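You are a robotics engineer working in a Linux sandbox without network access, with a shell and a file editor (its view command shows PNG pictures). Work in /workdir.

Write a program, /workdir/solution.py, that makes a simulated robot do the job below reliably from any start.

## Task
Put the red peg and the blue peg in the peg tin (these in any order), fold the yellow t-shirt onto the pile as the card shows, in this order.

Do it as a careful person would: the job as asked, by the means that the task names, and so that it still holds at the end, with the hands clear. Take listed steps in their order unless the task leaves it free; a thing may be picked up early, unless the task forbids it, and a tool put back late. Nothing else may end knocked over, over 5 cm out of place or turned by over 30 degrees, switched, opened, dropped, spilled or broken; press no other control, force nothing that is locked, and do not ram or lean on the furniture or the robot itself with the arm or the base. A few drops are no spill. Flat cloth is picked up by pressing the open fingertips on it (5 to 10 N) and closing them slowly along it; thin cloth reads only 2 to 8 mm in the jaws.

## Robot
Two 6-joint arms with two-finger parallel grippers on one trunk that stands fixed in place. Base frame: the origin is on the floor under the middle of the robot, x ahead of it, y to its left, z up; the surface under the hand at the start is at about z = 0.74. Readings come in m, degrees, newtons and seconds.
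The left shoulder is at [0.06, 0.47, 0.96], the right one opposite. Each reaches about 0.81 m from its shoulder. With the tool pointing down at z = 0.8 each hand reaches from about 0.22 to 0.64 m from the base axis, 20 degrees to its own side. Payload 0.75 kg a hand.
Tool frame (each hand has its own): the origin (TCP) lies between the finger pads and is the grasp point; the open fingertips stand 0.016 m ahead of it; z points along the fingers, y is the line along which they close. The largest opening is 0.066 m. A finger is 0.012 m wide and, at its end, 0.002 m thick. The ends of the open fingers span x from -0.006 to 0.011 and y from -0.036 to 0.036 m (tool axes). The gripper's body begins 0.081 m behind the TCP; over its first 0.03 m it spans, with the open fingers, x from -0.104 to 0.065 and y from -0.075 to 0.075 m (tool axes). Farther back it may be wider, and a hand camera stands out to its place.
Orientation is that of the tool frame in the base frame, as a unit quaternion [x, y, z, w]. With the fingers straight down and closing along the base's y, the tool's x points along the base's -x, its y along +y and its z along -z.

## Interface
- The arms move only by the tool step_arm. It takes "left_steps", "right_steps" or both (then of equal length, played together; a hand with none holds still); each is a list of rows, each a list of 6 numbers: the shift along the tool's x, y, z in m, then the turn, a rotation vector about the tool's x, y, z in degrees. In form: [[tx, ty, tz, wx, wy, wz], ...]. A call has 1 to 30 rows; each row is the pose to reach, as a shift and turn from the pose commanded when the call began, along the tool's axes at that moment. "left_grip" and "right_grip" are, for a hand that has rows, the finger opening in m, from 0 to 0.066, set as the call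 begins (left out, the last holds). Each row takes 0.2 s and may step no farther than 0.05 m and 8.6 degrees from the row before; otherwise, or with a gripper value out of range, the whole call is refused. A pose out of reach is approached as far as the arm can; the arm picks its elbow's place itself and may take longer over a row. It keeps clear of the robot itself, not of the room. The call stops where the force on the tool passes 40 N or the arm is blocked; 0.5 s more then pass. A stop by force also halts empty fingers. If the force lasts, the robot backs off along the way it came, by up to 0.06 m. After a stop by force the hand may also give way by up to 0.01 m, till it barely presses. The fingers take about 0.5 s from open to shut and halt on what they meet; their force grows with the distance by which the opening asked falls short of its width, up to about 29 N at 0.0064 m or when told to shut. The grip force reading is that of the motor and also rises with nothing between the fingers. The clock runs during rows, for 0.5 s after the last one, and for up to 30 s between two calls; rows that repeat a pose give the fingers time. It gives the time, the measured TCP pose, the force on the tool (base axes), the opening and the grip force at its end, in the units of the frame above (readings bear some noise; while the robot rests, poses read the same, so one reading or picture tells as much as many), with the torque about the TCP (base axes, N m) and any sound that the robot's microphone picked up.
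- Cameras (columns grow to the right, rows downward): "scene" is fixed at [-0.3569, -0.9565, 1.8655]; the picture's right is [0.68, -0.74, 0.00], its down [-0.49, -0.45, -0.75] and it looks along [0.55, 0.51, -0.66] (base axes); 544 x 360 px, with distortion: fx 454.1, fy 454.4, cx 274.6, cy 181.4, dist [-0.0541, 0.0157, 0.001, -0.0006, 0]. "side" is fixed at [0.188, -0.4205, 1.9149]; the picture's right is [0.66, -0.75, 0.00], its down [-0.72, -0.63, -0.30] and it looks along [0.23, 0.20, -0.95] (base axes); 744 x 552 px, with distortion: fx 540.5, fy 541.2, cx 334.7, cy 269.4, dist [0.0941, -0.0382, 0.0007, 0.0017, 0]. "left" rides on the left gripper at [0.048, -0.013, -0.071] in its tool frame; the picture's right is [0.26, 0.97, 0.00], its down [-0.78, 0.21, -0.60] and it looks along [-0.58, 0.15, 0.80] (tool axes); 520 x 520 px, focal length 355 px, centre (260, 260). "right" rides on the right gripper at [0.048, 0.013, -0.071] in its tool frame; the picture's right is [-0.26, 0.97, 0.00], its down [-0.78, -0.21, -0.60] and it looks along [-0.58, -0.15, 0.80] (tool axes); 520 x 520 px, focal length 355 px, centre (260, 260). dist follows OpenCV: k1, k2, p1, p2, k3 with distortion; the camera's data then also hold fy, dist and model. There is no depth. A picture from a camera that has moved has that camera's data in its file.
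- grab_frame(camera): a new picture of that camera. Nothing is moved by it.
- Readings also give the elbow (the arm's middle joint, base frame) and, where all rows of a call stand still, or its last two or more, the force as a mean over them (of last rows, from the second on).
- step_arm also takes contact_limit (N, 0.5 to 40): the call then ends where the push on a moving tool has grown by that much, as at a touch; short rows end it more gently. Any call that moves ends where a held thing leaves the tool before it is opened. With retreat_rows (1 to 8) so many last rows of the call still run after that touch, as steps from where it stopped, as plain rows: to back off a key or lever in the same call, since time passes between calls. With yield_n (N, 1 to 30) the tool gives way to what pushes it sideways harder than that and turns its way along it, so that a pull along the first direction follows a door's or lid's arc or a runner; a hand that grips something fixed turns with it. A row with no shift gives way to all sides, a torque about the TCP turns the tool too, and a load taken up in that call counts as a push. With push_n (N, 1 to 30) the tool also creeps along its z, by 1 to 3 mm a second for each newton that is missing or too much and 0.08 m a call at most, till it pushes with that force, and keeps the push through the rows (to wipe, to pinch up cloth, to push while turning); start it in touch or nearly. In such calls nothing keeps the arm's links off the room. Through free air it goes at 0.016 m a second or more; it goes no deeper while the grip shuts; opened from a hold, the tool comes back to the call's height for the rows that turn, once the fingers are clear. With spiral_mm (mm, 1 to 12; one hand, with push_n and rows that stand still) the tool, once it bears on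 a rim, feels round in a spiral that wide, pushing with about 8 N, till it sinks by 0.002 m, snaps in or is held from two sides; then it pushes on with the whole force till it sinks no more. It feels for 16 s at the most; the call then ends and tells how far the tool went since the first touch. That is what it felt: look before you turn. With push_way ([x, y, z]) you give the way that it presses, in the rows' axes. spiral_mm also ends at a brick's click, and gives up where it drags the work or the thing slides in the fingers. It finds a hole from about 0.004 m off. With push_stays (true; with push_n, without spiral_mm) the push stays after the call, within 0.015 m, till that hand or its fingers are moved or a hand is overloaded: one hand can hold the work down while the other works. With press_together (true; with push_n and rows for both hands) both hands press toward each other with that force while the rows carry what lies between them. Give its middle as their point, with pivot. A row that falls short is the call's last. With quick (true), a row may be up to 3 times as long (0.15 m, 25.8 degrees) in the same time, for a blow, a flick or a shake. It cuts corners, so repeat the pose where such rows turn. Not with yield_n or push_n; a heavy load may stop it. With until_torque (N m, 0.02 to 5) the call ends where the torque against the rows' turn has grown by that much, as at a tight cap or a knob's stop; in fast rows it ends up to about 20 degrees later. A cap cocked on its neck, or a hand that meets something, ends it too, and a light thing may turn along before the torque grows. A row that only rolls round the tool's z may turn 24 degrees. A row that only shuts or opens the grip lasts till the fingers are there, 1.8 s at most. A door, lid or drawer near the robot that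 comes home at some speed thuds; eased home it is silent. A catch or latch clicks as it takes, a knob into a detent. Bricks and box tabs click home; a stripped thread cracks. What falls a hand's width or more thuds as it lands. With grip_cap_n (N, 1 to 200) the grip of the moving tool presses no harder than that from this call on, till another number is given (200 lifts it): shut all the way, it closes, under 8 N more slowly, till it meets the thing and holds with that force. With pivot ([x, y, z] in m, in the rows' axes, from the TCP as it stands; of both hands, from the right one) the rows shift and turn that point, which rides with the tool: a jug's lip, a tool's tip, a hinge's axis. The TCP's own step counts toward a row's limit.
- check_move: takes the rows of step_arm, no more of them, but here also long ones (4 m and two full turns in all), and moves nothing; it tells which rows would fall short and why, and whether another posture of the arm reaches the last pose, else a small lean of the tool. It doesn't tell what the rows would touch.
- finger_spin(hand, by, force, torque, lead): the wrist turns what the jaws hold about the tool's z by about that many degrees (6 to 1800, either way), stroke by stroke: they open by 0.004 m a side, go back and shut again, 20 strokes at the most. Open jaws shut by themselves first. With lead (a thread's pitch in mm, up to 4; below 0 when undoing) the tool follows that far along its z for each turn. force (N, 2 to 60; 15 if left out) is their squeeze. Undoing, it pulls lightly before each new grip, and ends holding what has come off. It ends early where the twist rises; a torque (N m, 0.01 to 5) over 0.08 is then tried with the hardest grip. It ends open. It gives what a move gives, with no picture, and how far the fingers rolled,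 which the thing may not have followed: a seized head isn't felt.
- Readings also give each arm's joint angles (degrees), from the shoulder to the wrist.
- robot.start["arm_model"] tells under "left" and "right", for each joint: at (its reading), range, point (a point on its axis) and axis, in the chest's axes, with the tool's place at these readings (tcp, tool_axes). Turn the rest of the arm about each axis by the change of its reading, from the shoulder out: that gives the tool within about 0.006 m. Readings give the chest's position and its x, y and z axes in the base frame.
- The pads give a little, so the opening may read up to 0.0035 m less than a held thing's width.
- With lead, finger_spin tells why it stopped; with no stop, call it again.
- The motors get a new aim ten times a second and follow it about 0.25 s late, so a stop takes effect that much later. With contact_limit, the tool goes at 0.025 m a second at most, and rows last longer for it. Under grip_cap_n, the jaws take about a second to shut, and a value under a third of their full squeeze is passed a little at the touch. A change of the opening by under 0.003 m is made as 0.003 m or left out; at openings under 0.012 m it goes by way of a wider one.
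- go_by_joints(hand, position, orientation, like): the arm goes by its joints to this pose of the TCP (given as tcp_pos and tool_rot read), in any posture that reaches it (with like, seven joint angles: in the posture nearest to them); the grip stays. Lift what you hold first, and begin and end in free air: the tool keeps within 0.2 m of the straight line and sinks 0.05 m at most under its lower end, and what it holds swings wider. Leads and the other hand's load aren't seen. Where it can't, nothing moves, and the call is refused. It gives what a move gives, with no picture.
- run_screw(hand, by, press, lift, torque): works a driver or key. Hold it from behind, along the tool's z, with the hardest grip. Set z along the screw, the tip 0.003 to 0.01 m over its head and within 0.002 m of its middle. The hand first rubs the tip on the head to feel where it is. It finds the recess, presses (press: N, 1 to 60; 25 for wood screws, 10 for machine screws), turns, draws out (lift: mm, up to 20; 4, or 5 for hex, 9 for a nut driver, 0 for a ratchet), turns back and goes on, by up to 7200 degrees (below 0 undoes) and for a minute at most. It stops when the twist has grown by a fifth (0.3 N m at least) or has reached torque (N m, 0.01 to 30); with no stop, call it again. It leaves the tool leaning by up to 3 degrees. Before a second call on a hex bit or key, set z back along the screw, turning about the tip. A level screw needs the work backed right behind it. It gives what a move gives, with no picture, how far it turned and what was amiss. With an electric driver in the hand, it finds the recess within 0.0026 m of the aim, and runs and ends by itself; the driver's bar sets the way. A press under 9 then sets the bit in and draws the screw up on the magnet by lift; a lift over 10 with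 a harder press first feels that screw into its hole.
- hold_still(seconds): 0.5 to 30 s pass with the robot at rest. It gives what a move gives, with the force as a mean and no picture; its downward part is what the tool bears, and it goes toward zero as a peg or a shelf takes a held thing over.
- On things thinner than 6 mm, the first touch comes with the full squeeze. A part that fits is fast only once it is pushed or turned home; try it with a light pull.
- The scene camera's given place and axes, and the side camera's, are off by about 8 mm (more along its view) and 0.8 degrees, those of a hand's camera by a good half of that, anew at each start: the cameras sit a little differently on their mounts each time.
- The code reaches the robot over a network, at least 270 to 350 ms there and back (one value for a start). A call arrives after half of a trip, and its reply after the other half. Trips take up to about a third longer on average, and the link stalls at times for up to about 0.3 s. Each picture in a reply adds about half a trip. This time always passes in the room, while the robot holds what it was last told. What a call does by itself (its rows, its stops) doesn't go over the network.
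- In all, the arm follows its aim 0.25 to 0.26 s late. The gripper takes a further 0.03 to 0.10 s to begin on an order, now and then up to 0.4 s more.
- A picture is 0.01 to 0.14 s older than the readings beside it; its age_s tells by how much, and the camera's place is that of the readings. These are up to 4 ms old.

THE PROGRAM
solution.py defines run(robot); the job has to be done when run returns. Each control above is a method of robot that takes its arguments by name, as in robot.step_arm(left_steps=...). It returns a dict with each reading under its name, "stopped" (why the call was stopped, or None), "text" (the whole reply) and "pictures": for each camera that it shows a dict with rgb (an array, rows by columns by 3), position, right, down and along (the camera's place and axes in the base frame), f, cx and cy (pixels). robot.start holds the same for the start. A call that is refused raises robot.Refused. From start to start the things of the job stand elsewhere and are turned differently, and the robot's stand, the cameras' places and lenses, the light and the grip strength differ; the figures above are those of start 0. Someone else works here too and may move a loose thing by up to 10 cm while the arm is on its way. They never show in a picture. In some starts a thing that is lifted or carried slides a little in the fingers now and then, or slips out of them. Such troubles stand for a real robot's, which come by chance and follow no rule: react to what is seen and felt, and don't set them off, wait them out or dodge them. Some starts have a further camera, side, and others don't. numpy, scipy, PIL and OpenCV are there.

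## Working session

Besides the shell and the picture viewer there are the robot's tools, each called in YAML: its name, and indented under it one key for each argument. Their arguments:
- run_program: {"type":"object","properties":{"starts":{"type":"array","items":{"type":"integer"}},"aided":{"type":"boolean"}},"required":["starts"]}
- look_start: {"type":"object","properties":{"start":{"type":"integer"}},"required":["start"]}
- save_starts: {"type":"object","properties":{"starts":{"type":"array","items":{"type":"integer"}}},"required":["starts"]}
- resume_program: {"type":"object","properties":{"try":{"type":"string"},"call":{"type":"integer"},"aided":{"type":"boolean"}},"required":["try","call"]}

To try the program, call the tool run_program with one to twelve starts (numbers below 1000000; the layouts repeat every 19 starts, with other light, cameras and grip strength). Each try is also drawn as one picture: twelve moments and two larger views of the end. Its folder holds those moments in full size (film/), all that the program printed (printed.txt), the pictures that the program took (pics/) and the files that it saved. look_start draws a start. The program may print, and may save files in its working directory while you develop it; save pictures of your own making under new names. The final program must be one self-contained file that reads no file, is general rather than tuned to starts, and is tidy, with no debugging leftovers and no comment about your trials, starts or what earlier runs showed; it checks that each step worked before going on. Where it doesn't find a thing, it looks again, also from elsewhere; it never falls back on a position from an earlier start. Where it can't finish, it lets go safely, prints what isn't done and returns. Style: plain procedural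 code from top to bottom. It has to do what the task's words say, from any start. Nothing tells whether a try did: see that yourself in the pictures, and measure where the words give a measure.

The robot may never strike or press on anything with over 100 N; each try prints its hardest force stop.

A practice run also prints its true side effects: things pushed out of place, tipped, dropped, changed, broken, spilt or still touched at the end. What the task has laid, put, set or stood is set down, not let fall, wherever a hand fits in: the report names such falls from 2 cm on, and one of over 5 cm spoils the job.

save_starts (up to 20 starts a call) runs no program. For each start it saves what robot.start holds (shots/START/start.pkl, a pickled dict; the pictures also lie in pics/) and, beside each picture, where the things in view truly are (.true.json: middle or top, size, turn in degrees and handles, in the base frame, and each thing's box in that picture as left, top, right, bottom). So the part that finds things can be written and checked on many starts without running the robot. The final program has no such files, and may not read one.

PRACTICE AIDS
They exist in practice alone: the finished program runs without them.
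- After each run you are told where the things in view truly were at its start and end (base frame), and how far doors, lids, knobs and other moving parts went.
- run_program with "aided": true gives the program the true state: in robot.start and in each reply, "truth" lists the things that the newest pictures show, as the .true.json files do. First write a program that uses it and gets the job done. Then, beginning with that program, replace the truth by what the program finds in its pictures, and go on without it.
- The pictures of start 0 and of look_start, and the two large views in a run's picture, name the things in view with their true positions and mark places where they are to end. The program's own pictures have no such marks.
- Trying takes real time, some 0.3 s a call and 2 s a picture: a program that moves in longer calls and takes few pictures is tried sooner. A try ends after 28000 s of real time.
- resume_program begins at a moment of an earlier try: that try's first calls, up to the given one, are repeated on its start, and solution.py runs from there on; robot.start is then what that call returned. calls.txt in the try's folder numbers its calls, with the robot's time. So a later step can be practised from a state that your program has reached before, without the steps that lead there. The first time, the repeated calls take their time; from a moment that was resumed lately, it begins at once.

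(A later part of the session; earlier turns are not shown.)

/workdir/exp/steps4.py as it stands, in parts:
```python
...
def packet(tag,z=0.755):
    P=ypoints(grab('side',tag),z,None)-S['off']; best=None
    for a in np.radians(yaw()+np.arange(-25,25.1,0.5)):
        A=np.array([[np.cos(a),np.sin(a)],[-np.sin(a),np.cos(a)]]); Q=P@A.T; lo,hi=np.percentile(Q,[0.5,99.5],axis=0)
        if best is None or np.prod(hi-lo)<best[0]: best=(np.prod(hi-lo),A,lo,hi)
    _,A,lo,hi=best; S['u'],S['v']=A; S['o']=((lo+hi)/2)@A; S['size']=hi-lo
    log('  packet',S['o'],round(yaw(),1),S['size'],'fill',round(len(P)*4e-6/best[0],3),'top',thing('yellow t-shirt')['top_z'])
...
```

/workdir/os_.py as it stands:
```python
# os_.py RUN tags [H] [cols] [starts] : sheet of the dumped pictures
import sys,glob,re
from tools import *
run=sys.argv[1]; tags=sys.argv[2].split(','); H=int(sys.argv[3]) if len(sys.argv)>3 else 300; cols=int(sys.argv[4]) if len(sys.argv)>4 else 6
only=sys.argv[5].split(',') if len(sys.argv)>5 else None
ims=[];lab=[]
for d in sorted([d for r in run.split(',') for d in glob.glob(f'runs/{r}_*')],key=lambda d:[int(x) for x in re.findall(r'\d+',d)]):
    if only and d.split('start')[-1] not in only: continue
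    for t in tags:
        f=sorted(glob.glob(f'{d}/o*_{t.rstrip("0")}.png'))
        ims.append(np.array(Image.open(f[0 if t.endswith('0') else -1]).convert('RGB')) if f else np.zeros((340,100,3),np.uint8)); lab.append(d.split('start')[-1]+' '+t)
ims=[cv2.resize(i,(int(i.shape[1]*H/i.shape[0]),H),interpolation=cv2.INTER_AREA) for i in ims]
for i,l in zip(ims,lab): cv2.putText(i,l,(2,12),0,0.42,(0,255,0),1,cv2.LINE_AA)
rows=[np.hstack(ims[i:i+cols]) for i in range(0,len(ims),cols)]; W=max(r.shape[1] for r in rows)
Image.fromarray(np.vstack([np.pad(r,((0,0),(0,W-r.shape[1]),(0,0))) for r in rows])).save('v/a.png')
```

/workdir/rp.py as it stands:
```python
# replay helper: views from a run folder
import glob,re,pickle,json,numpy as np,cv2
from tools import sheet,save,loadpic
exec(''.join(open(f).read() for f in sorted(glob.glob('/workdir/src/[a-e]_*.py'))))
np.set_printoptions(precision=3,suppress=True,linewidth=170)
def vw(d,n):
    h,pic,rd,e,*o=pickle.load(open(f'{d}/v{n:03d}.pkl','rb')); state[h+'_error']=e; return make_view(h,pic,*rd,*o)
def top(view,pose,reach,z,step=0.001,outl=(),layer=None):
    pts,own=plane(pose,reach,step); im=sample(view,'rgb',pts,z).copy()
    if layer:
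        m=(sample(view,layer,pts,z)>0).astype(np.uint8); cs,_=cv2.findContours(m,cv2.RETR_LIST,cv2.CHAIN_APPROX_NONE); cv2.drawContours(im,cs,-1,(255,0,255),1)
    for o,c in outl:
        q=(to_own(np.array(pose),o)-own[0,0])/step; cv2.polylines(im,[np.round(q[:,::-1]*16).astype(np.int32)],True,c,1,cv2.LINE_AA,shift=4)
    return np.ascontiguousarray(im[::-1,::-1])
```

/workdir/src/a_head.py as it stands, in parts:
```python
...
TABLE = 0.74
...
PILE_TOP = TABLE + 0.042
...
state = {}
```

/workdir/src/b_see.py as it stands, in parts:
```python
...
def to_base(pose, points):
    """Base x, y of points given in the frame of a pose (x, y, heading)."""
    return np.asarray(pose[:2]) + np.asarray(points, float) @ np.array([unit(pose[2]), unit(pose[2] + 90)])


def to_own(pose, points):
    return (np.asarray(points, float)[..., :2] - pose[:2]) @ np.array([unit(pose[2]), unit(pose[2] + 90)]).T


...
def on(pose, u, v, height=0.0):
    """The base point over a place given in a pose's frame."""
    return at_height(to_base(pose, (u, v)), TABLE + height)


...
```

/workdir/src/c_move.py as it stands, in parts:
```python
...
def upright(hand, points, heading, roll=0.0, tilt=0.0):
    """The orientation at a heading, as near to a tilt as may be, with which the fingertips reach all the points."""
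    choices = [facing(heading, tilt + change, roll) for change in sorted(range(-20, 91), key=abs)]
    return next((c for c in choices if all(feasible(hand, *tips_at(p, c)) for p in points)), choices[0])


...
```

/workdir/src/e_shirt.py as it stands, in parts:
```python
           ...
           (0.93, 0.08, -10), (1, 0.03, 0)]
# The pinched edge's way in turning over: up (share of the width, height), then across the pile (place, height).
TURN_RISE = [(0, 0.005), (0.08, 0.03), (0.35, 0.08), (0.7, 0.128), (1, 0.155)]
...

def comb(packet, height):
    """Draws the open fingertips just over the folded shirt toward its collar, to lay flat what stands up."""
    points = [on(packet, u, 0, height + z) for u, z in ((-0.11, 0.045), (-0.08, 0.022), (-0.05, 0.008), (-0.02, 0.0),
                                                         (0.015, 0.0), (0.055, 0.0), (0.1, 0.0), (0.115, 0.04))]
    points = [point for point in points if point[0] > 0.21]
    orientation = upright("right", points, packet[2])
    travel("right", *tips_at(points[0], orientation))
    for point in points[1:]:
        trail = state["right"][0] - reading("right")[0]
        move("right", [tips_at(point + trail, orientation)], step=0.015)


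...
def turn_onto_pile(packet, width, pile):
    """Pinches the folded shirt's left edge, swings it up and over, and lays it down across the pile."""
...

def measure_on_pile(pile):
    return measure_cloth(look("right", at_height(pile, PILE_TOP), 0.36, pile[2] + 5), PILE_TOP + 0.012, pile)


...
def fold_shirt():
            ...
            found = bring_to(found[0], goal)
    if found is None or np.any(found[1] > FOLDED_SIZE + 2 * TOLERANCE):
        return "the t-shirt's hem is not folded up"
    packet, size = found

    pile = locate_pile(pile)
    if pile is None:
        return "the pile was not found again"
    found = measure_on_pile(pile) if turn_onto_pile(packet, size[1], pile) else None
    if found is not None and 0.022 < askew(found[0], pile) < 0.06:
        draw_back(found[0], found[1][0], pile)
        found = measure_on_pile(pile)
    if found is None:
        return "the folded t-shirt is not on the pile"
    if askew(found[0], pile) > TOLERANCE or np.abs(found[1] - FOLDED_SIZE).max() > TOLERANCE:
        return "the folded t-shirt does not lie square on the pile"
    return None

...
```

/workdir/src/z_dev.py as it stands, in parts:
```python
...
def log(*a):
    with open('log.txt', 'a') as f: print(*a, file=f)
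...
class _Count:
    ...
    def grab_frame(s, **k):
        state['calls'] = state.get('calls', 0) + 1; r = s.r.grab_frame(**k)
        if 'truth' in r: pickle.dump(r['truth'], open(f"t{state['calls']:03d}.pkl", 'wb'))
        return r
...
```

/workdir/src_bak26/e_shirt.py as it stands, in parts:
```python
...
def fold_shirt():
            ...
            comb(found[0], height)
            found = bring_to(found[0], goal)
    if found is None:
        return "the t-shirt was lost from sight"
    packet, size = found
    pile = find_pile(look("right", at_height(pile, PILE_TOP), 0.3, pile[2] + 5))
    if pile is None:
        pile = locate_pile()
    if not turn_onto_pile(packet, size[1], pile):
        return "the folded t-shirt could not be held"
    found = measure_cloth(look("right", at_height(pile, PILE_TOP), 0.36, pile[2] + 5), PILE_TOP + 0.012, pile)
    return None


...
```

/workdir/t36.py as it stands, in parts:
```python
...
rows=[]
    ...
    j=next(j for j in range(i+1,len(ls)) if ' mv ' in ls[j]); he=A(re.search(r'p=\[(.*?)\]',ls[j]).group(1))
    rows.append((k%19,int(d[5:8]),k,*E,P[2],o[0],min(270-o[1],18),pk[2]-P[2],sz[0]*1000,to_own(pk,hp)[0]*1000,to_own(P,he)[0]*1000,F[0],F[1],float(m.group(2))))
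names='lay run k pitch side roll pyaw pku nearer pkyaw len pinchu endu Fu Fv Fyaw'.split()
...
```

```bash
cd /workdir; grep -H -E "ASK|PLAN|TRUTH|FINAL|STOP" runs/04[2-4]*/log.txt | cut -c6-260; python3 os_.py 042,043,044 final0,final 330 6
```

```text
042_start1241/log.txt:FINAL [ -4. -13.] 7.5 [218. 173.] 0.843
042_start1241/log.txt:TRUTH before {'name': 'yellow t-shirt', 'centre': [0.532, -0.708, 0.797], 'corners': [[0.417, -0.654, 0.783], [0.459, -0.792, 0.828], [0.65, -0.776, 0.789], [0.609, -0.587, 0.784]], 'top_z': 0.844}
042_start1241/log.txt:TRUTH before {'name': 'folded blue t-shirt', 'centre': [0.545, -0.689, 0.771], 'size': [0.189, 0.229, 0.021], 'yaw': -85.0, 'foot_top_z': [0.761, 0.782]}
042_start1241/log.txt:ASK 0.02844107470607135
042_start1241/log.txt:PLAN (np.float64(0.0286313667470374), np.float64(-0.06), np.float64(0.008))
042_start1241/log.txt:FINAL [ -7. -20.] 5.5 [213. 177.] 0.82
042_start1241/log.txt:TRUTH after {'name': 'yellow t-shirt', 'centre': [0.528, -0.713, 0.797], 'corners': [[0.415, -0.665, 0.779], [0.461, -0.802, 0.817], [0.639, -0.788, 0.796], [0.612, -0.595, 0.785]], 'top_z': 0.838}
042_start1241/log.txt:TRUTH after {'name': 'folded blue t-shirt', 'centre': [0.545, -0.689, 0.771], 'size': [0.189, 0.229, 0.021], 'yaw': -86.0, 'foot_top_z': [0.761, 0.782]}
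042_start1241/log.txt:ASK 0.031270626907350905
043_start1290/log.txt:FINAL [ 8. -5.] -3.5 [211. 193.] 0.85
043_start1290/log.txt:TRUTH before {'name': 'yellow t-shirt', 'centre': [0.453, -0.61, 0.798], 'corners': [[0.348, -0.549, 0.8], [0.389, -0.695, 0.825], [0.567, -0.672, 0.805], [0.545, -0.498, 0.793]], 'top_z': 0.85}
043_start1290/log.txt:TRUTH before {'name': 'folded blue t-shirt', 'centre': [0.455, -0.606, 0.771], 'size': [0.189, 0.229, 0.021], 'yaw': -76.0, 'foot_top_z': [0.761, 0.782]}
043_start1290/log.txt:ASK 0.014136444542113671
043_start1290/log.txt:FINAL [ 4. -5.] -4.5 [219. 191.] 0.837
043_start1290/log.txt:TRUTH comb0.032 {'name': 'yellow t-shirt', 'centre': [0.452, -0.613, 0.796], 'corners': [[0.347, -0.551, 0.803], [0.375, -0.71, 0.81], [0.567, -0.679, 0.797], [0.537, -0.496, 0.794]], 'top_z': 0.824}
043_start1290/log.txt:TRUTH comb0.032 {'name': 'folded blue t-shirt', 'centre': [0.455, -0.606, 0.771], 'size': [0.189, 0.229, 0.021], 'yaw': -76.0, 'foot_top_z': [0.761, 0.782]}
043_start1290/log.txt:FINAL [ 4. -7.] -4.5 [220. 188.] 0.933
043_start1290/log.txt:TRUTH comb0.027 {'name': 'yellow t-shirt', 'centre': [0.452, -0.614, 0.795], 'corners': [[0.348, -0.553, 0.805], [0.369, -0.71, 0.811], [0.567, -0.683, 0.792], [0.541, -0.501, 0.802]], 'top_z': 0.82}
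043_start1290/log.txt:TRUTH comb0.027 {'name': 'folded blue t-shirt', 'centre': [0.455, -0.606, 0.771], 'size': [0.189, 0.229, 0.021], 'yaw': -76.0, 'foot_top_z': [0.761, 0.782]}
044_start1236/log.txt:FINAL [-5. -6.] 2.5 [217. 188.] 0.79
044_start1236/log.txt:TRUTH before {'name': 'yellow t-shirt', 'centre': [0.377, -0.531, 0.796], 'corners': [[0.284, -0.453, 0.788], [0.279, -0.598, 0.82], [0.474, -0.618, 0.791], [0.472, -0.417, 0.783]], 'top_z': 0.827}
044_start1236/log.txt:TRUTH before {'name': 'folded blue t-shirt', 'centre': [0.393, -0.514, 0.771], 'size': [0.189, 0.229, 0.021], 'yaw': -94.0, 'foot_top_z': [0.761, 0.782]}
044_start1236/log.txt:ASK 0.011327403604726477
044_start1236/log.txt:PLAN (np.float64(0.012466764020327894), np.float64(-0.06), np.float64(0.008))
044_start1236/log.txt:      mv t=356.6 #10 p=[ 0.3151 -0.5727  0.7999] d=[0 0 0] F=[-3.3, 1.1, 5.9] gap=0.0495 STOP stopped in row 1 (right hand): the held thing left the tool; the commanded pose is now the measured one 
044_start1236/log.txt:      mv t=360.1 #12 p=[ 0.3235 -0.5733  0.8025] d=[0 0 0] F=[-2.0, 1.7, 5.5] gap=0.0204 STOP stopped in row 1 (right hand): the held thing left the tool; the commanded pose is now the measured one 
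044_start1236/log.txt:FINAL [-15. -16.] 0.0 [212. 184.] 0.892
044_start1236/log.txt:TRUTH after {'name': 'yellow t-shirt', 'centre': [0.364, -0.539, 0.795], 'corners': [[0.273, -0.461, 0.781], [0.269, -0.602, 0.814], [0.456, -0.635, 0.787], [0.468, -0.431, 0.785]], 'top_z': 0.825}
044_start1236/log.txt:TRUTH after {'name': 'folded blue t-shirt', 'centre': [0.396, -0.513, 0.771], 'size': [0.189, 0.229, 0.021], 'yaw': -93.0, 'foot_top_z': [0.761, 0.782]}
044_start1236/log.txt:ASK 0.015839386278166112
```

View /workdir/v/a.png

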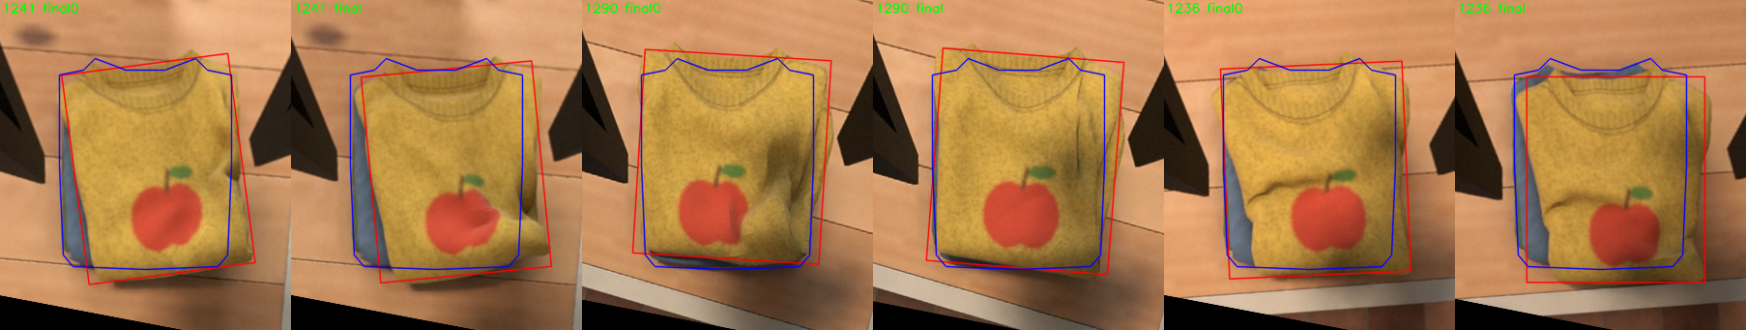

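```bash
cd /workdir; python3 - <<'E'
s=open('t36.py').read()
s=s.replace("    rows.append(","    if int(d[5:8])==41: F=F-np.array([2,-1.4])*E[1]\n    if int(d[5:8])<41: F[1]+=3\n    if int(d[5:8])<27: F[0]+=4\n    rows.append(")
open('t36.py','w').write(s)
E
python3 t36.py 025,026,027,031,041 | head -16
python3 - <<'E'
p='/workdir/src/e_shirt.py'; s=open(p).read()
s=s.replace('''    """Draws the open fingertips just over the folded shirt toward its collar, to lay flat what stands up."""''','''    """Draws the open fingertips just over the folded shirt, along a pose's heading, to lay flat what stands up."""''')
s=s.replace("def comb(packet, height):","def comb(pose, height):")
s=s.replace('''    points = [on(packet, u, 0, height + z) for u, z in ((-0.11, 0.045), (-0.08, 0.022), (-0.05, 0.008), (-0.02, 0.0),
                                                         (0.015, 0.0), (0.055, 0.0), (0.1, 0.0), (0.115, 0.04))]
    points = [point for point in points if point[0] > 0.21]
    orientation = upright("right", points, packet[2])''','''    points = [point for point in (on(pose, u, 0, height + z) for u, z in COMB_WAY) if point[0] > 0.21]
    orientation = upright("right", points, pose[2])''')
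s=s.replace('''# The pinched edge's way in turning''','''# The fingertips' way in smoothing: place, height.
COMB_WAY = [(-0.11, 0.045), (-0.08, 0.022), (-0.05, 0.008), (-0.02, 0), (0.015, 0), (0.055, 0), (0.1, 0), (0.115, 0.04)]
# The pinched edge's way in turning''')
s=s.replace('''    found = measure_on_pile(pile) if turn_onto_pile(packet, size[1], pile) else None
''','''    if not turn_onto_pile(packet, size[1], pile):
        return "the folded t-shirt could not be held"
    smooth_on(pile)
    found = measure_on_pile(pile)
''')
s=s.replace('''def measure_on_pile(pile):''','''def smooth_on(pile):
    """Strokes the shirt on the pile toward the edge by which it was carried."""
    for height, u in product((0.034, 0.028), (-0.035, 0.035)):
        comb(np.array([*to_base(pile, (u, 0)), pile[2] - 90]), PILE_TOP - TABLE + height)


def measure_on_pile(pile):''')
open(p,'w').write(s)
E
cat > var/tr.py <<'E'
def truth(tag):
    r = state['robot'].r.grab_frame(camera='right'); T = {t['name']: t for t in r.get('truth', [])}
    if 'folded blue t-shirt' in T: b = T['folded blue t-shirt']; state['tp'] = np.array([*b['centre'][:2], b['yaw'] + 90])
    y = T.get('yellow t-shirt')
    if y and 'tp' in state: log('TRUTH', tag, 'c', (to_own(state['tp'], y['centre']) * 1000).round().astype(int), 'z', y['centre'][2], 'top', y['top_z'], 'corners', (to_own(state['tp'], y['corners']) * 1000).round().astype(int).tolist(), 'neck', (to_own(state['tp'], y['neck']) * 1000).round().astype(int))
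_lp = locate_pile
def locate_pile(*a):
    r = _lp(*a); truth('table'); return r
_so = smooth_on
def smooth_on(pile):
    measure_on_pile(pile); truth('laid'); state['combing'] = 1; _so(pile); state['combing'] = 0
_cb = comb
def comb(pose, height):
    _cb(pose, height)
    if state.get('combing'): truth(f'comb{height:.3f}')
E
```

```text
60
Fu mean 3.7 sd 8.0 {'pitch': -0.31, 'side': -0.77, 'roll': 0.07, 'pyaw': 0.45, 'pku': 0.56, 'nearer': 0.65, 'pkyaw': -0.48, 'len': -0.2, 'pinchu': -0.02, 'endu': -0.1}
    ['side'] [-2.25  2.88] loo 5.28
    ['side', 'pyaw'] [-2.04  0.11  2.11] loo 5.11
    ['side', 'pyaw', 'len'] [-2.02  0.1  -0.15 36.27] loo 5.05
    ['side', 'pyaw', 'len', 'pkyaw'] [-2.44  0.12 -0.17  0.85 41.2 ] loo 4.94
Fv mean 0.1 sd 6.3 {'pitch': 0.09, 'side': 0.46, 'roll': -0.13, 'pyaw': -0.27, 'pku': -0.42, 'nearer': -0.41, 'pkyaw': 0.38, 'len': 0.24, 'pinchu': 0.18, 'endu': 0.04}
    ['side'] [1.06 0.53] loo 5.74
    ['side', 'len'] [  1.03   0.17 -38.9 ] loo 5.7
    ['side', 'len', 'pyaw'] [  0.95   0.17  -0.05 -37.69] loo 5.74
    ['side', 'len', 'pyaw', 'nearer'] [  1.06   0.18  -0.06   0.07 -41.53] loo 5.8
Fyaw mean -0.7 sd 3.8 {'pitch': 0.37, 'side': 0.4, 'roll': -0.05, 'pyaw': -0.14, 'pku': -0.27, 'nearer': -0.32, 'pkyaw': 0.19, 'len': -0.06, 'pinchu': -0.37, 'endu': -0.15}
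    ['side'] [ 0.57 -0.45] loo 3.66
    ['side', 'pinchu'] [ 0.63 -0.32  2.4 ] loo 3.33
    ['side', 'pinchu', 'pitch'] [ 0.51 -0.32  0.51  2.65] loo 3.23
    ['side', 'pinchu', 'pitch', 'nearer'] [ 0.33 -0.33  0.53 -0.09  3.13] loo 3.25
```

```bash
cd /workdir && cat build.sh && wc -l src/*.py && cat src/e_shirt.py
```

```text
#!/bin/bash
# build.sh [variant file] : dev build;  build.sh final : clean build
cd /workdir
if [ "$1" = final ]; then cat src/[a-e]_*.py > solution.py; else cat src/[a-e]_*.py src/z_dev.py $1 > solution.py; fi
python3 -c "import ast;ast.parse(open('solution.py').read())" && wc -l solution.py
   43 src/a_head.py
  294 src/b_see.py
  163 src/c_move.py
  160 src/d_pegs.py
  432 src/e_shirt.py
   76 src/z_dev.py
 1168 total


# ---------------------------------------------------------------- shirt

FOLD_LINE = 0.086                               # the sides fold this far from the shirt's middle
CORNER_TRAVEL = 0.139                           # a corner of the hem is carried this far inward
HEM_TRAVEL = 0.34                               # and its middle this far toward the collar
# The hem's way: share of the distance, height, tilt of the hand.
HEM_WAY = [(0.04, 0.025, 3), (0.2, 0.07, -12), (0.4, 0.125, -25), (0.6, 0.145, -25), (0.8, 0.125, -20),
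           (0.93, 0.08, -10), (1, 0.03, 0)]
# The fingertips' way in smoothing: place, height.
COMB_WAY = [(-0.11, 0.045), (-0.08, 0.022), (-0.05, 0.008), (-0.02, 0), (0.015, 0), (0.055, 0), (0.1, 0), (0.115, 0.04)]
# The pinched edge's way in turning over: up (share of the width, height), then across the pile (place, height).
TURN_RISE = [(0, 0.005), (0.08, 0.03), (0.35, 0.08), (0.7, 0.128), (1, 0.155)]
TURN_ACROSS = [(0.115, 0.145), (0.02, 0.12), (-0.04, 0.092)]
LAYING_OFFSET = np.array([0.006, 0.0])          # the hand aims this far off its mark on the pile,
LAYING_DRIFT = np.array([0.002, -0.0014])       # and this much more for each degree that its wrist is off sideways
TURN_DISTANCE = 0.27                            # between the middles of the folded shirt and the pile before that
FOLDED_SIZE = np.array([0.218, 0.18])
CORNERS = np.array([(1, 1), (1, -1), (-1, -1), (-1, 1)]) * FOLDED_SIZE / 2
CLOSING = (0.05, 0.035, 0.022)                  # the stages in which the fingers close on the folded shirt
TOLERANCE = 0.025


def arc(start, end, first, last, rise, count):
    """Fingertip poses along a half ellipse from one point to another."""
    shares = np.linspace(0, 1, count + 1)[1:]
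    return [tips_at(start + (end - start) * (1 - np.cos(np.pi * s)) / 2 + UP * rise * np.sin(np.pi * s),
                    between(first, last, (1 - np.cos(np.pi * s)) / 2)) for s in shares]


def holds_cloth():
    return gap("right") > 0.0012


def carry(path, step):
    """Takes the pinched cloth along a path, going on more slowly after a stop.  Tells whether it is still held."""
    for _ in range(3):
        if move("right", path, step=step):
            break
        nearest = int(np.argmin([np.linalg.norm(position - reading("right")[0]) for position, _ in path]))
        path, step = path[min(nearest + 1, len(path) - 1):], 0.6 * step
    return holds_cloth()


def let_go(shift, opening):
    """Opens the right hand a little and brushes the fingers off the cloth."""
    position, orientation = aim("right")
    move("right", [(position, orientation), (position + shift, orientation)], step=0.011, grip=opening)
    position, orientation = aim("right")
    move("right", [(position + UP * 0.05, orientation)], step=0.03)


def survey(pose, u, distance):
    return look("right", on(pose, u, 0), distance, pose[2] + 8)


def close_edge(edge, outward, orientation, z):
    """Looks at an edge of the cloth from just over it and gives where it really is."""
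    view = hover("right", edge - 0.015 * way(outward), orientation, 0.065)
    offset = edge_offset(view, edge, outward, z)
    return edge if offset is None else edge + offset * way(outward)


def pinch_edge(edge, inward, orientation, follow, stages):
    """With one finger on the table just outside an edge and one on the cloth, scoops up all its layers.

    While the fingers close, the hand follows the inner one by this share.  Gives the point where they meet.
    """
    across = orientation[:, 1] * -np.sign(orientation[:, 1] @ inward)

    def outer_tip(width):
        return edge + inward * ((OPEN - width) * -(across @ inward) * follow - 0.008)

    def stance(width, offset):
        return tips_at(outer_tip(width) - across * width / 2 + offset, orientation)

    move("right", [stance(OPEN, UP * 0.03)], grip=OPEN)
    offset = press(*stance(OPEN, 0), 5.5)
    for width in stages:
        move("right", [stance(width, offset)], step=0.02, grip=width)
        offset = offset + UP * softness(edge) * max(state["reply"]["right_force"][2] - 15, 0)
    move("right", [stance(0.006, offset)], step=0.02, grip=0.0, hold=2)
    return outer_tip(0.006)


def pinch_flat(grip, inward, orientation):
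    """Lays the open fingertips astride a flat edge, sweeps the outer one in to `grip` and pinches there."""
    position = tips_at(grip - 0.02 * inward, orientation)[0]
    move("right", [(position + UP * 0.03, orientation)], grip=0.04)
    offset = press(position, orientation, 6)
    move("right", [(position + offset + 0.02 * inward, orientation)], step=0.007, hold=1)
    move("right", [], grip=0.0, hold=3)
    if not holds_cloth():
        let_go(UP * 0.02, 0.04)
        return False
    return True


def slide(pose, goal, u, v, height):
    """Lays the open fingertips on the cloth at (u, v) and slides it over the table from one pose to another."""
    start, end = on(pose, u, v, height), on(goal, u, v, height)
    first, last = upright("right", [start, start + UP * 0.05], pose[2]), upright("right", [end], goal[2])
    travel("right", *tips_at(start + UP * 0.045, first))
    move("right", [tips_at(start, first)], step=0.012)
    end = end + 0.008 * (end - start) / max(np.linalg.norm(end - start), 0.02)
    move("right", [tips_at(end, last)], step=0.02, hold=1)
    move("right", [tips_at(end + UP * 0.045, last)], step=0.025)


def over_sleeve(shirt, side):
    """A close view of a sleeve.  side: 1 left, -1 right."""
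    heading = shirt[2] + SLEEVE_ANGLE * side
    point = on(shirt, *SLEEVE_GRIP * [1, side]) + 0.02 * way(heading + 90 * side) - 0.03 * way(heading)
    return hover("right", point, upright("right", [point + UP * 0.1], heading), 0.1)


def locate_shirt():
    """Finds the open shirt, and calibrates the right wrist on it."""
    for spot in ((0.42, -0.25), (0.45, -0.1), (0.45, -0.4), (0.55, -0.25)):
        shirt = find_shirt(look("right", at_height(spot, TABLE), 0.5, 12))
        if shirt is None:
            continue
        close = over_sleeve(shirt, -1)
        near = find_sleeve(close, shirt, -1)
        if near is None:
            continue
        left = look("right", on(near, 0.26, 0.19), 0.3)
        above = survey(near, 0.2, 0.48)
        far = find_shirt(above)
        if far is not None:
            return calibrate([above, close, left], far, near, "yellow", SHIRT, TABLE + 0.002)
    return None


def locate_pile(pile=None):
    """Finds the pile from near by, and first from high above if need be."""
    for spot in (None, (0.44, -0.66), (0.44, -0.52), (0.5, -0.8), (0.58, -0.6)):
        if spot is not None:
            pile = find_pile(look("right", at_height(spot, TABLE), 0.42))
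        if pile is not None:
            pile = find_pile(look("right", at_height(pile, PILE_TOP), 0.3, pile[2] + 5))
        if pile is not None:
            return pile
    return None


def fold_corner(shirt, side):
    """Takes a corner of the hem to just beyond the shirt's middle."""
    inward = way(shirt[2] - 90 * side)
    edge = on(shirt, 0.035, 0.167 * side)
    first = upright("right", [edge + UP * z + inward * d for z in (-0.01, 0.06) for d in (0, 0.03)], shirt[2])
    for _ in range(3):
        grip = close_edge(edge, shirt[2] + 90 * side, first, TABLE + 0.002) + 0.025 * inward
        if pinch_flat(grip, inward, first):
            end = grip + CORNER_TRAVEL * inward + UP * 0.015
            held = carry(arc(grip + UP * 0.006, end, first, upright("right", [end + 0.03 * inward], shirt[2]), 0.03, 6), 0.02)
            let_go(0.03 * inward + UP * 0.004, 0.02)
            return held
    return False


def fold_sleeve(shirt, side):
    """Lays a sleeve, which has swung toward the hem with its corner, on the shirt's middle."""
    seen = turned(shirt, NECK * [1, side], 17 * side)
    for _ in range(3):
        found = find_sleeve(over_sleeve(seen, side), seen, side, range(-18, 19, 3))
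        if found is None:
            continue
        seen = found
        heading = seen[2] + SLEEVE_ANGLE * side
        grip, inward = on(seen, *SLEEVE_GRIP * [1, side]), way(heading - 90 * side)
        first = upright("right", [grip - UP * 0.015 - inward * d for d in (0, 0.02)], heading)
        if pinch_flat(grip, inward, first):
            reach = SLEEVE_GRIP[1] - FOLD_LINE
            end = on(shirt, SLEEVE_GRIP[0] - 0.005, (FOLD_LINE - reach + 0.02) * side, 0.017)
            beyond, brush = end + 0.008 * way(shirt[2]) + UP * 0.007, 0.03 * way(shirt[2] - 90 * side) + UP * 0.004
            last = upright("right", [beyond, end + brush], shirt[2] - SLEEVE_ANGLE * side)
            held = carry(arc(grip + UP * 0.008, beyond, first, last, 0.4 * reach, 8) + [tips_at(end, last)], 0.02)
            let_go(brush, 0.02)
            return held
    return False


def working_place(shirt, pile):
    """Where the half folded shirt should lie so that its left sleeve and its hem are within reach."""
    goal = shirt.copy()
    corners = to_base(pile, FOLDED)
    while (np.linalg.norm(to_base(goal, (0.28, 0.175)) - SHOULDER["right"][:2]) > 0.675
           and to_own(goal, corners)[:, 1].max() < -0.15):
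        goal[1] -= 0.005
    return goal


def gather(strip, u, amount):
    """Draws the hem toward the collar by pushing up a loose pleat, while the front finger holds the cloth at u."""
    front, along = on(strip, u, 0, 0.004), way(strip[2])
    orientation = upright("right", [front - 0.04 * along], strip[2], -90)
    travel("right", *tips_at(front - along * OPEN / 2 + UP * 0.04, orientation))
    offset = press(*tips_at(front - along * OPEN / 2, orientation), 5.5)
    for width in (OPEN - amount / 2, OPEN - amount):
        move("right", [tips_at(front - along * width / 2 + offset, orientation)], step=0.02, grip=width)
    move("right", [tips_at(front - along * width / 2 + UP * 0.05, orientation)], step=0.02)


def close_hem(hem, heading):
    over = upright("right", [hem + 0.015 * way(heading) + UP * 0.065], heading, -90)
    return close_edge(hem, heading + 180, over, TABLE + 0.004)


def fold_hem_up(strip, length):
    """Pinches the hem's middle and rolls it forward, low over the shirt, to the shoulders."""
    hem, along = on(strip, -length / 2, 0.004, 0.001), way(strip[2])
    end = on(strip, HEM_TRAVEL - length / 2, 0.009, 0.001)
    pleat = -0.045 + 0.5 * (0.28 - hem[0])
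    for limit in (0.272, 0.26, 0.25):
        if hem[0] > limit:
            break
        gather(strip, pleat, min(0.284 - hem[0], 0.045))
        hem, pleat = close_hem(hem + along * min(0.275 - hem[0], 0.035), strip[2]), pleat - 0.03
    for _ in range(3):
        hem = close_hem(hem, strip[2])
        first = upright("right", [hem + (OPEN / 2 - 0.017) * along], strip[2], -90, 7)
        grip = pinch_edge(hem, along, first, 0.8, OPEN * np.array([0.8, 0.6, 0.4, 0.25]))
        if gap("right") > 0.002:
            break
        let_go(UP * 0.02, 0.05)
    else:
        return False

    def stop(share, height, tilt):
        point = grip + (end - (grip - hem) - grip) * share + UP * height
        return tips_at(point, upright("right", [point, point + 0.03 * along], strip[2], -90, tilt))

    held = carry([stop(*knot) for knot in HEM_WAY[:3]], 0.03)
    end = end - along * np.clip(18 * (gap("right") - 0.007), 0, 0.04)       # a thick pinch holds more of the length
    held = held and carry([stop(*knot) for knot in HEM_WAY[3:]], 0.03)
    beyond = end - (grip - hem) + 0.05 * along + UP * 0.032
    last = upright("right", [beyond, beyond + UP * 0.05], strip[2], -90)
    move("right", [aim("right"), tips_at(beyond, last)], step=0.011, grip=0.025)
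    move("right", [tips_at(beyond + UP * 0.05, last)], step=0.03)
    return held


def comb(pose, height):
    """Draws the open fingertips just over the folded shirt, along a pose's heading, to lay flat what stands up."""
    points = [point for point in (on(pose, u, 0, height + z) for u, z in COMB_WAY) if point[0] > 0.21]
    orientation = upright("right", points, pose[2])
    travel("right", *tips_at(points[0], orientation))
    for point in points[1:]:
        trail = state["right"][0] - reading("right")[0]
        move("right", [tips_at(point + trail, orientation)], step=0.015)


def turning_place(pile, table_edge):
    """Where the folded shirt should lie before it is turned over: square with the pile, on its left."""
    goal = np.array([*to_base(pile, (0, TURN_DISTANCE)), pile[2]])
    goal[0] += max(0.0, table_edge - to_base(goal, FOLDED)[:, 0].min())
    return goal


def turning_path(packet, width, depth, pile, tilt, slant):
    """Tool poses that stand the folded shirt up on its right edge and draw it, turned over, onto the pile.

    depth: how far inside its left edge it is pinched.  slant: how far the fingers lean back at the end.
    """
    pinch, edge = 0.0004 * slant, -width / 2 - 0.0005 * slant
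    du, dv = LAYING_OFFSET + LAYING_DRIFT * state["right_error"][1]
    stops = [(on(packet, pinch, -width / 2 + (width - depth) * (1 - share), z), packet[2], -20 + (20 + slant) * share)
             for share, z in TURN_RISE]
    stops += [(on(pile, pinch + du, v + dv, z), pile[2], slant)
              for v, z in TURN_ACROSS + [(edge + depth, 0.06), (edge - 0.015, 0.07)]]
    return [tips_at(point, leaning(facing(heading, tilt), heading + 90, lean)) for point, heading, lean in stops]


def turn_onto_pile(packet, width, pile):
    """Pinches the folded shirt's left edge, swings it up and over, and lays it down across the pile."""
    for tilt, slant in sorted(product(range(0, 34, 3), (18, 12, 6, 0)), key=lambda pair: 1.5 * pair[0] - pair[1]):
        path = turning_path(packet, width, 0.028, pile, tilt, slant)
        if all(feasible("right", *pose) for pose in path):
            break
    position, first = path[0]
    pinch, inward = to_own(packet, position + TIP * first[:, 2])[0], way(packet[2] - 90)
    for _ in range(3):
        edge = close_edge(on(packet, pinch, width / 2, 0.001), packet[2] + 90, first, TABLE + 0.008)
        grip = pinch_edge(edge, inward, first, 0.7, CLOSING)
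        if gap("right") > 0.004:
            break
        let_go(UP * 0.02, OPEN)
    else:
        return False
    packet = np.array([*to_base((edge[0], edge[1], packet[2]), (-pinch, -width / 2)), packet[2]])
    path = turning_path(packet, width, (grip - edge) @ inward, pile, tilt, slant)
    held = carry(path[1:-1], 0.03)
    let_go(path[-1][0] - path[-2][0], 0.035)
    return held


def askew(packet, pile):
    """How far the worst corner of the folded shirt lies from its place on the pile."""
    return np.abs(to_own(pile, to_base(packet, CORNERS)) - CORNERS).max()


def draw_back(packet, length, pile):
    """Draws a shirt that lies too far forward on the pile back by its near edge; held off its middle, it also turns."""
    v = np.clip(-0.008 * (packet[2] - pile[2]), -0.06, 0.06)
    ahead, inward = to_own(pile, to_base(packet, (0, v)))[0], way(packet[2])
    if ahead < 0.012:
        return
    edge = on(packet, -length / 2, v, PILE_TOP - TABLE + 0.001)
    orientation = upright("right", [edge + 0.016 * inward], packet[2], -90, 7)
    pinch_edge(close_edge(edge, packet[2] + 180, orientation, PILE_TOP + 0.015), inward, orientation, 0.8, CLOSING)
    start = reading("right")[0]
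    end = start - (ahead + 0.003) * inward
    move("right", [(point, orientation) for point in (start + UP * 0.02, end + UP * 0.02, end + UP * 0.008)], step=0.01)
    let_go(UP * 0.012 - 0.03 * inward, 0.035)


def smooth_on(pile):
    """Strokes the shirt on the pile toward the edge by which it was carried."""
    for height, u in product((0.034, 0.028), (-0.035, 0.035)):
        comb(np.array([*to_base(pile, (u, 0)), pile[2] - 90]), PILE_TOP - TABLE + height)


def measure_on_pile(pile):
    return measure_cloth(look("right", at_height(pile, PILE_TOP), 0.36, pile[2] + 5), PILE_TOP + 0.012, pile)


def bring_to(packet, goal):
    """Slides the folded shirt till it lies near a pose.  Gives its pose and size, or None."""
    for attempt in range(4):
        found = measure_cloth(survey(packet, 0, 0.36), TABLE + 0.012, packet)
        if found is None:
            return None
        packet, size, _ = found
        if (np.linalg.norm(goal[:2] - packet[:2]) < 0.03 and abs(goal[2] - packet[2]) < 10) or attempt == 3:
            return packet, size
        slide(packet, goal, 0, 0, 0.006)
        packet = goal


def fold_sides_in(shirt, pile):
    """Gives the pose and size of the strip that this leaves, or None."""
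    if not (fold_corner(shirt, -1) and fold_sleeve(shirt, -1)):
        return None
    for attempt in range(3):
        shirt = find_shirt(look("right", on(shirt, 0.19, 0.05), 0.48, shirt[2] + 8), -0.04)
        if shirt is None:
            return None
        goal = working_place(shirt, pile)
        if np.linalg.norm(goal[:2] - shirt[:2]) < 0.018 or attempt == 2:
            break
        for u in (0.33, 0.11):
            slide(shirt, goal, u, -0.04, -0.002)
        shirt = goal
    if not (fold_corner(shirt, 1) and fold_sleeve(shirt, 1)):
        return None
    strip = np.array([*to_base(shirt, (0.22, 0)), shirt[2]])
    return measure_cloth(survey(strip, -0.03, 0.48), TABLE + 0.006, strip)


def fold_shirt():
    """Gives None when the shirt lies folded on the pile, else what is amiss."""
    shirt = locate_shirt()
    if shirt is None:
        return "the t-shirt was not found"
    pile = locate_pile()
    if pile is None:
        return "the pile was not found"

    found = fold_sides_in(shirt, pile)
    if found is None or found[1][1] > FOLDED_SIZE[1] + TOLERANCE:
        return "the t-shirt's sides are not folded in"
    strip, size, _ = found

    if not fold_hem_up(strip, size[0]):
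        return "the t-shirt's hem could not be held"
    goal = turning_place(pile, shirt[0] - 0.02)
    found = bring_to(np.array([*to_base(strip, (0.11, 0)), strip[2]]), goal)
    for height in (0.032, 0.027):
        if found is not None:
            comb(found[0], height)
            found = bring_to(found[0], goal)
    if found is None or np.any(found[1] > FOLDED_SIZE + 2 * TOLERANCE):
        return "the t-shirt's hem is not folded up"
    packet, size = found

    pile = locate_pile(pile)
    if pile is None:
        return "the pile was not found again"
    if not turn_onto_pile(packet, size[1], pile):
        return "the folded t-shirt could not be held"
    smooth_on(pile)
    found = measure_on_pile(pile)
    if found is not None and 0.022 < askew(found[0], pile) < 0.06:
        draw_back(found[0], found[1][0], pile)
        found = measure_on_pile(pile)
    if found is None:
        return "the folded t-shirt is not on the pile"
    if askew(found[0], pile) > TOLERANCE or np.abs(found[1] - FOLDED_SIZE).max() > TOLERANCE:
        return "the folded t-shirt does not lie square on the pile"
    return None


# ---------------------------------------------------------------- the job

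def park(hand):
    travel(hand, np.array([0.34, -0.43 * MIRROR[hand], 1.06]), facing(0))


def run(robot):
    state.clear()
    state.update(robot=robot, reply=robot.start)
    for hand in SHOULDER:
        state[hand] = reading(hand)
        if hand in robot.start["pictures"]:
            make_view(hand, robot.start["pictures"][hand], *reading(hand))

    park("left")
    shirt = locate_shirt()
    park("right")
    if shirt is not None:
        calibrate_left(shirt)

    missing = put_pegs_in_tin()
    park("left")
    if missing:
        print("Not done: the tin lacks the " + " and the ".join(missing) + " peg, and the t-shirt is not folded.")
        return

    problem = fold_shirt()
    print("Done." if problem is None else "Not done: " + problem + ".")
```

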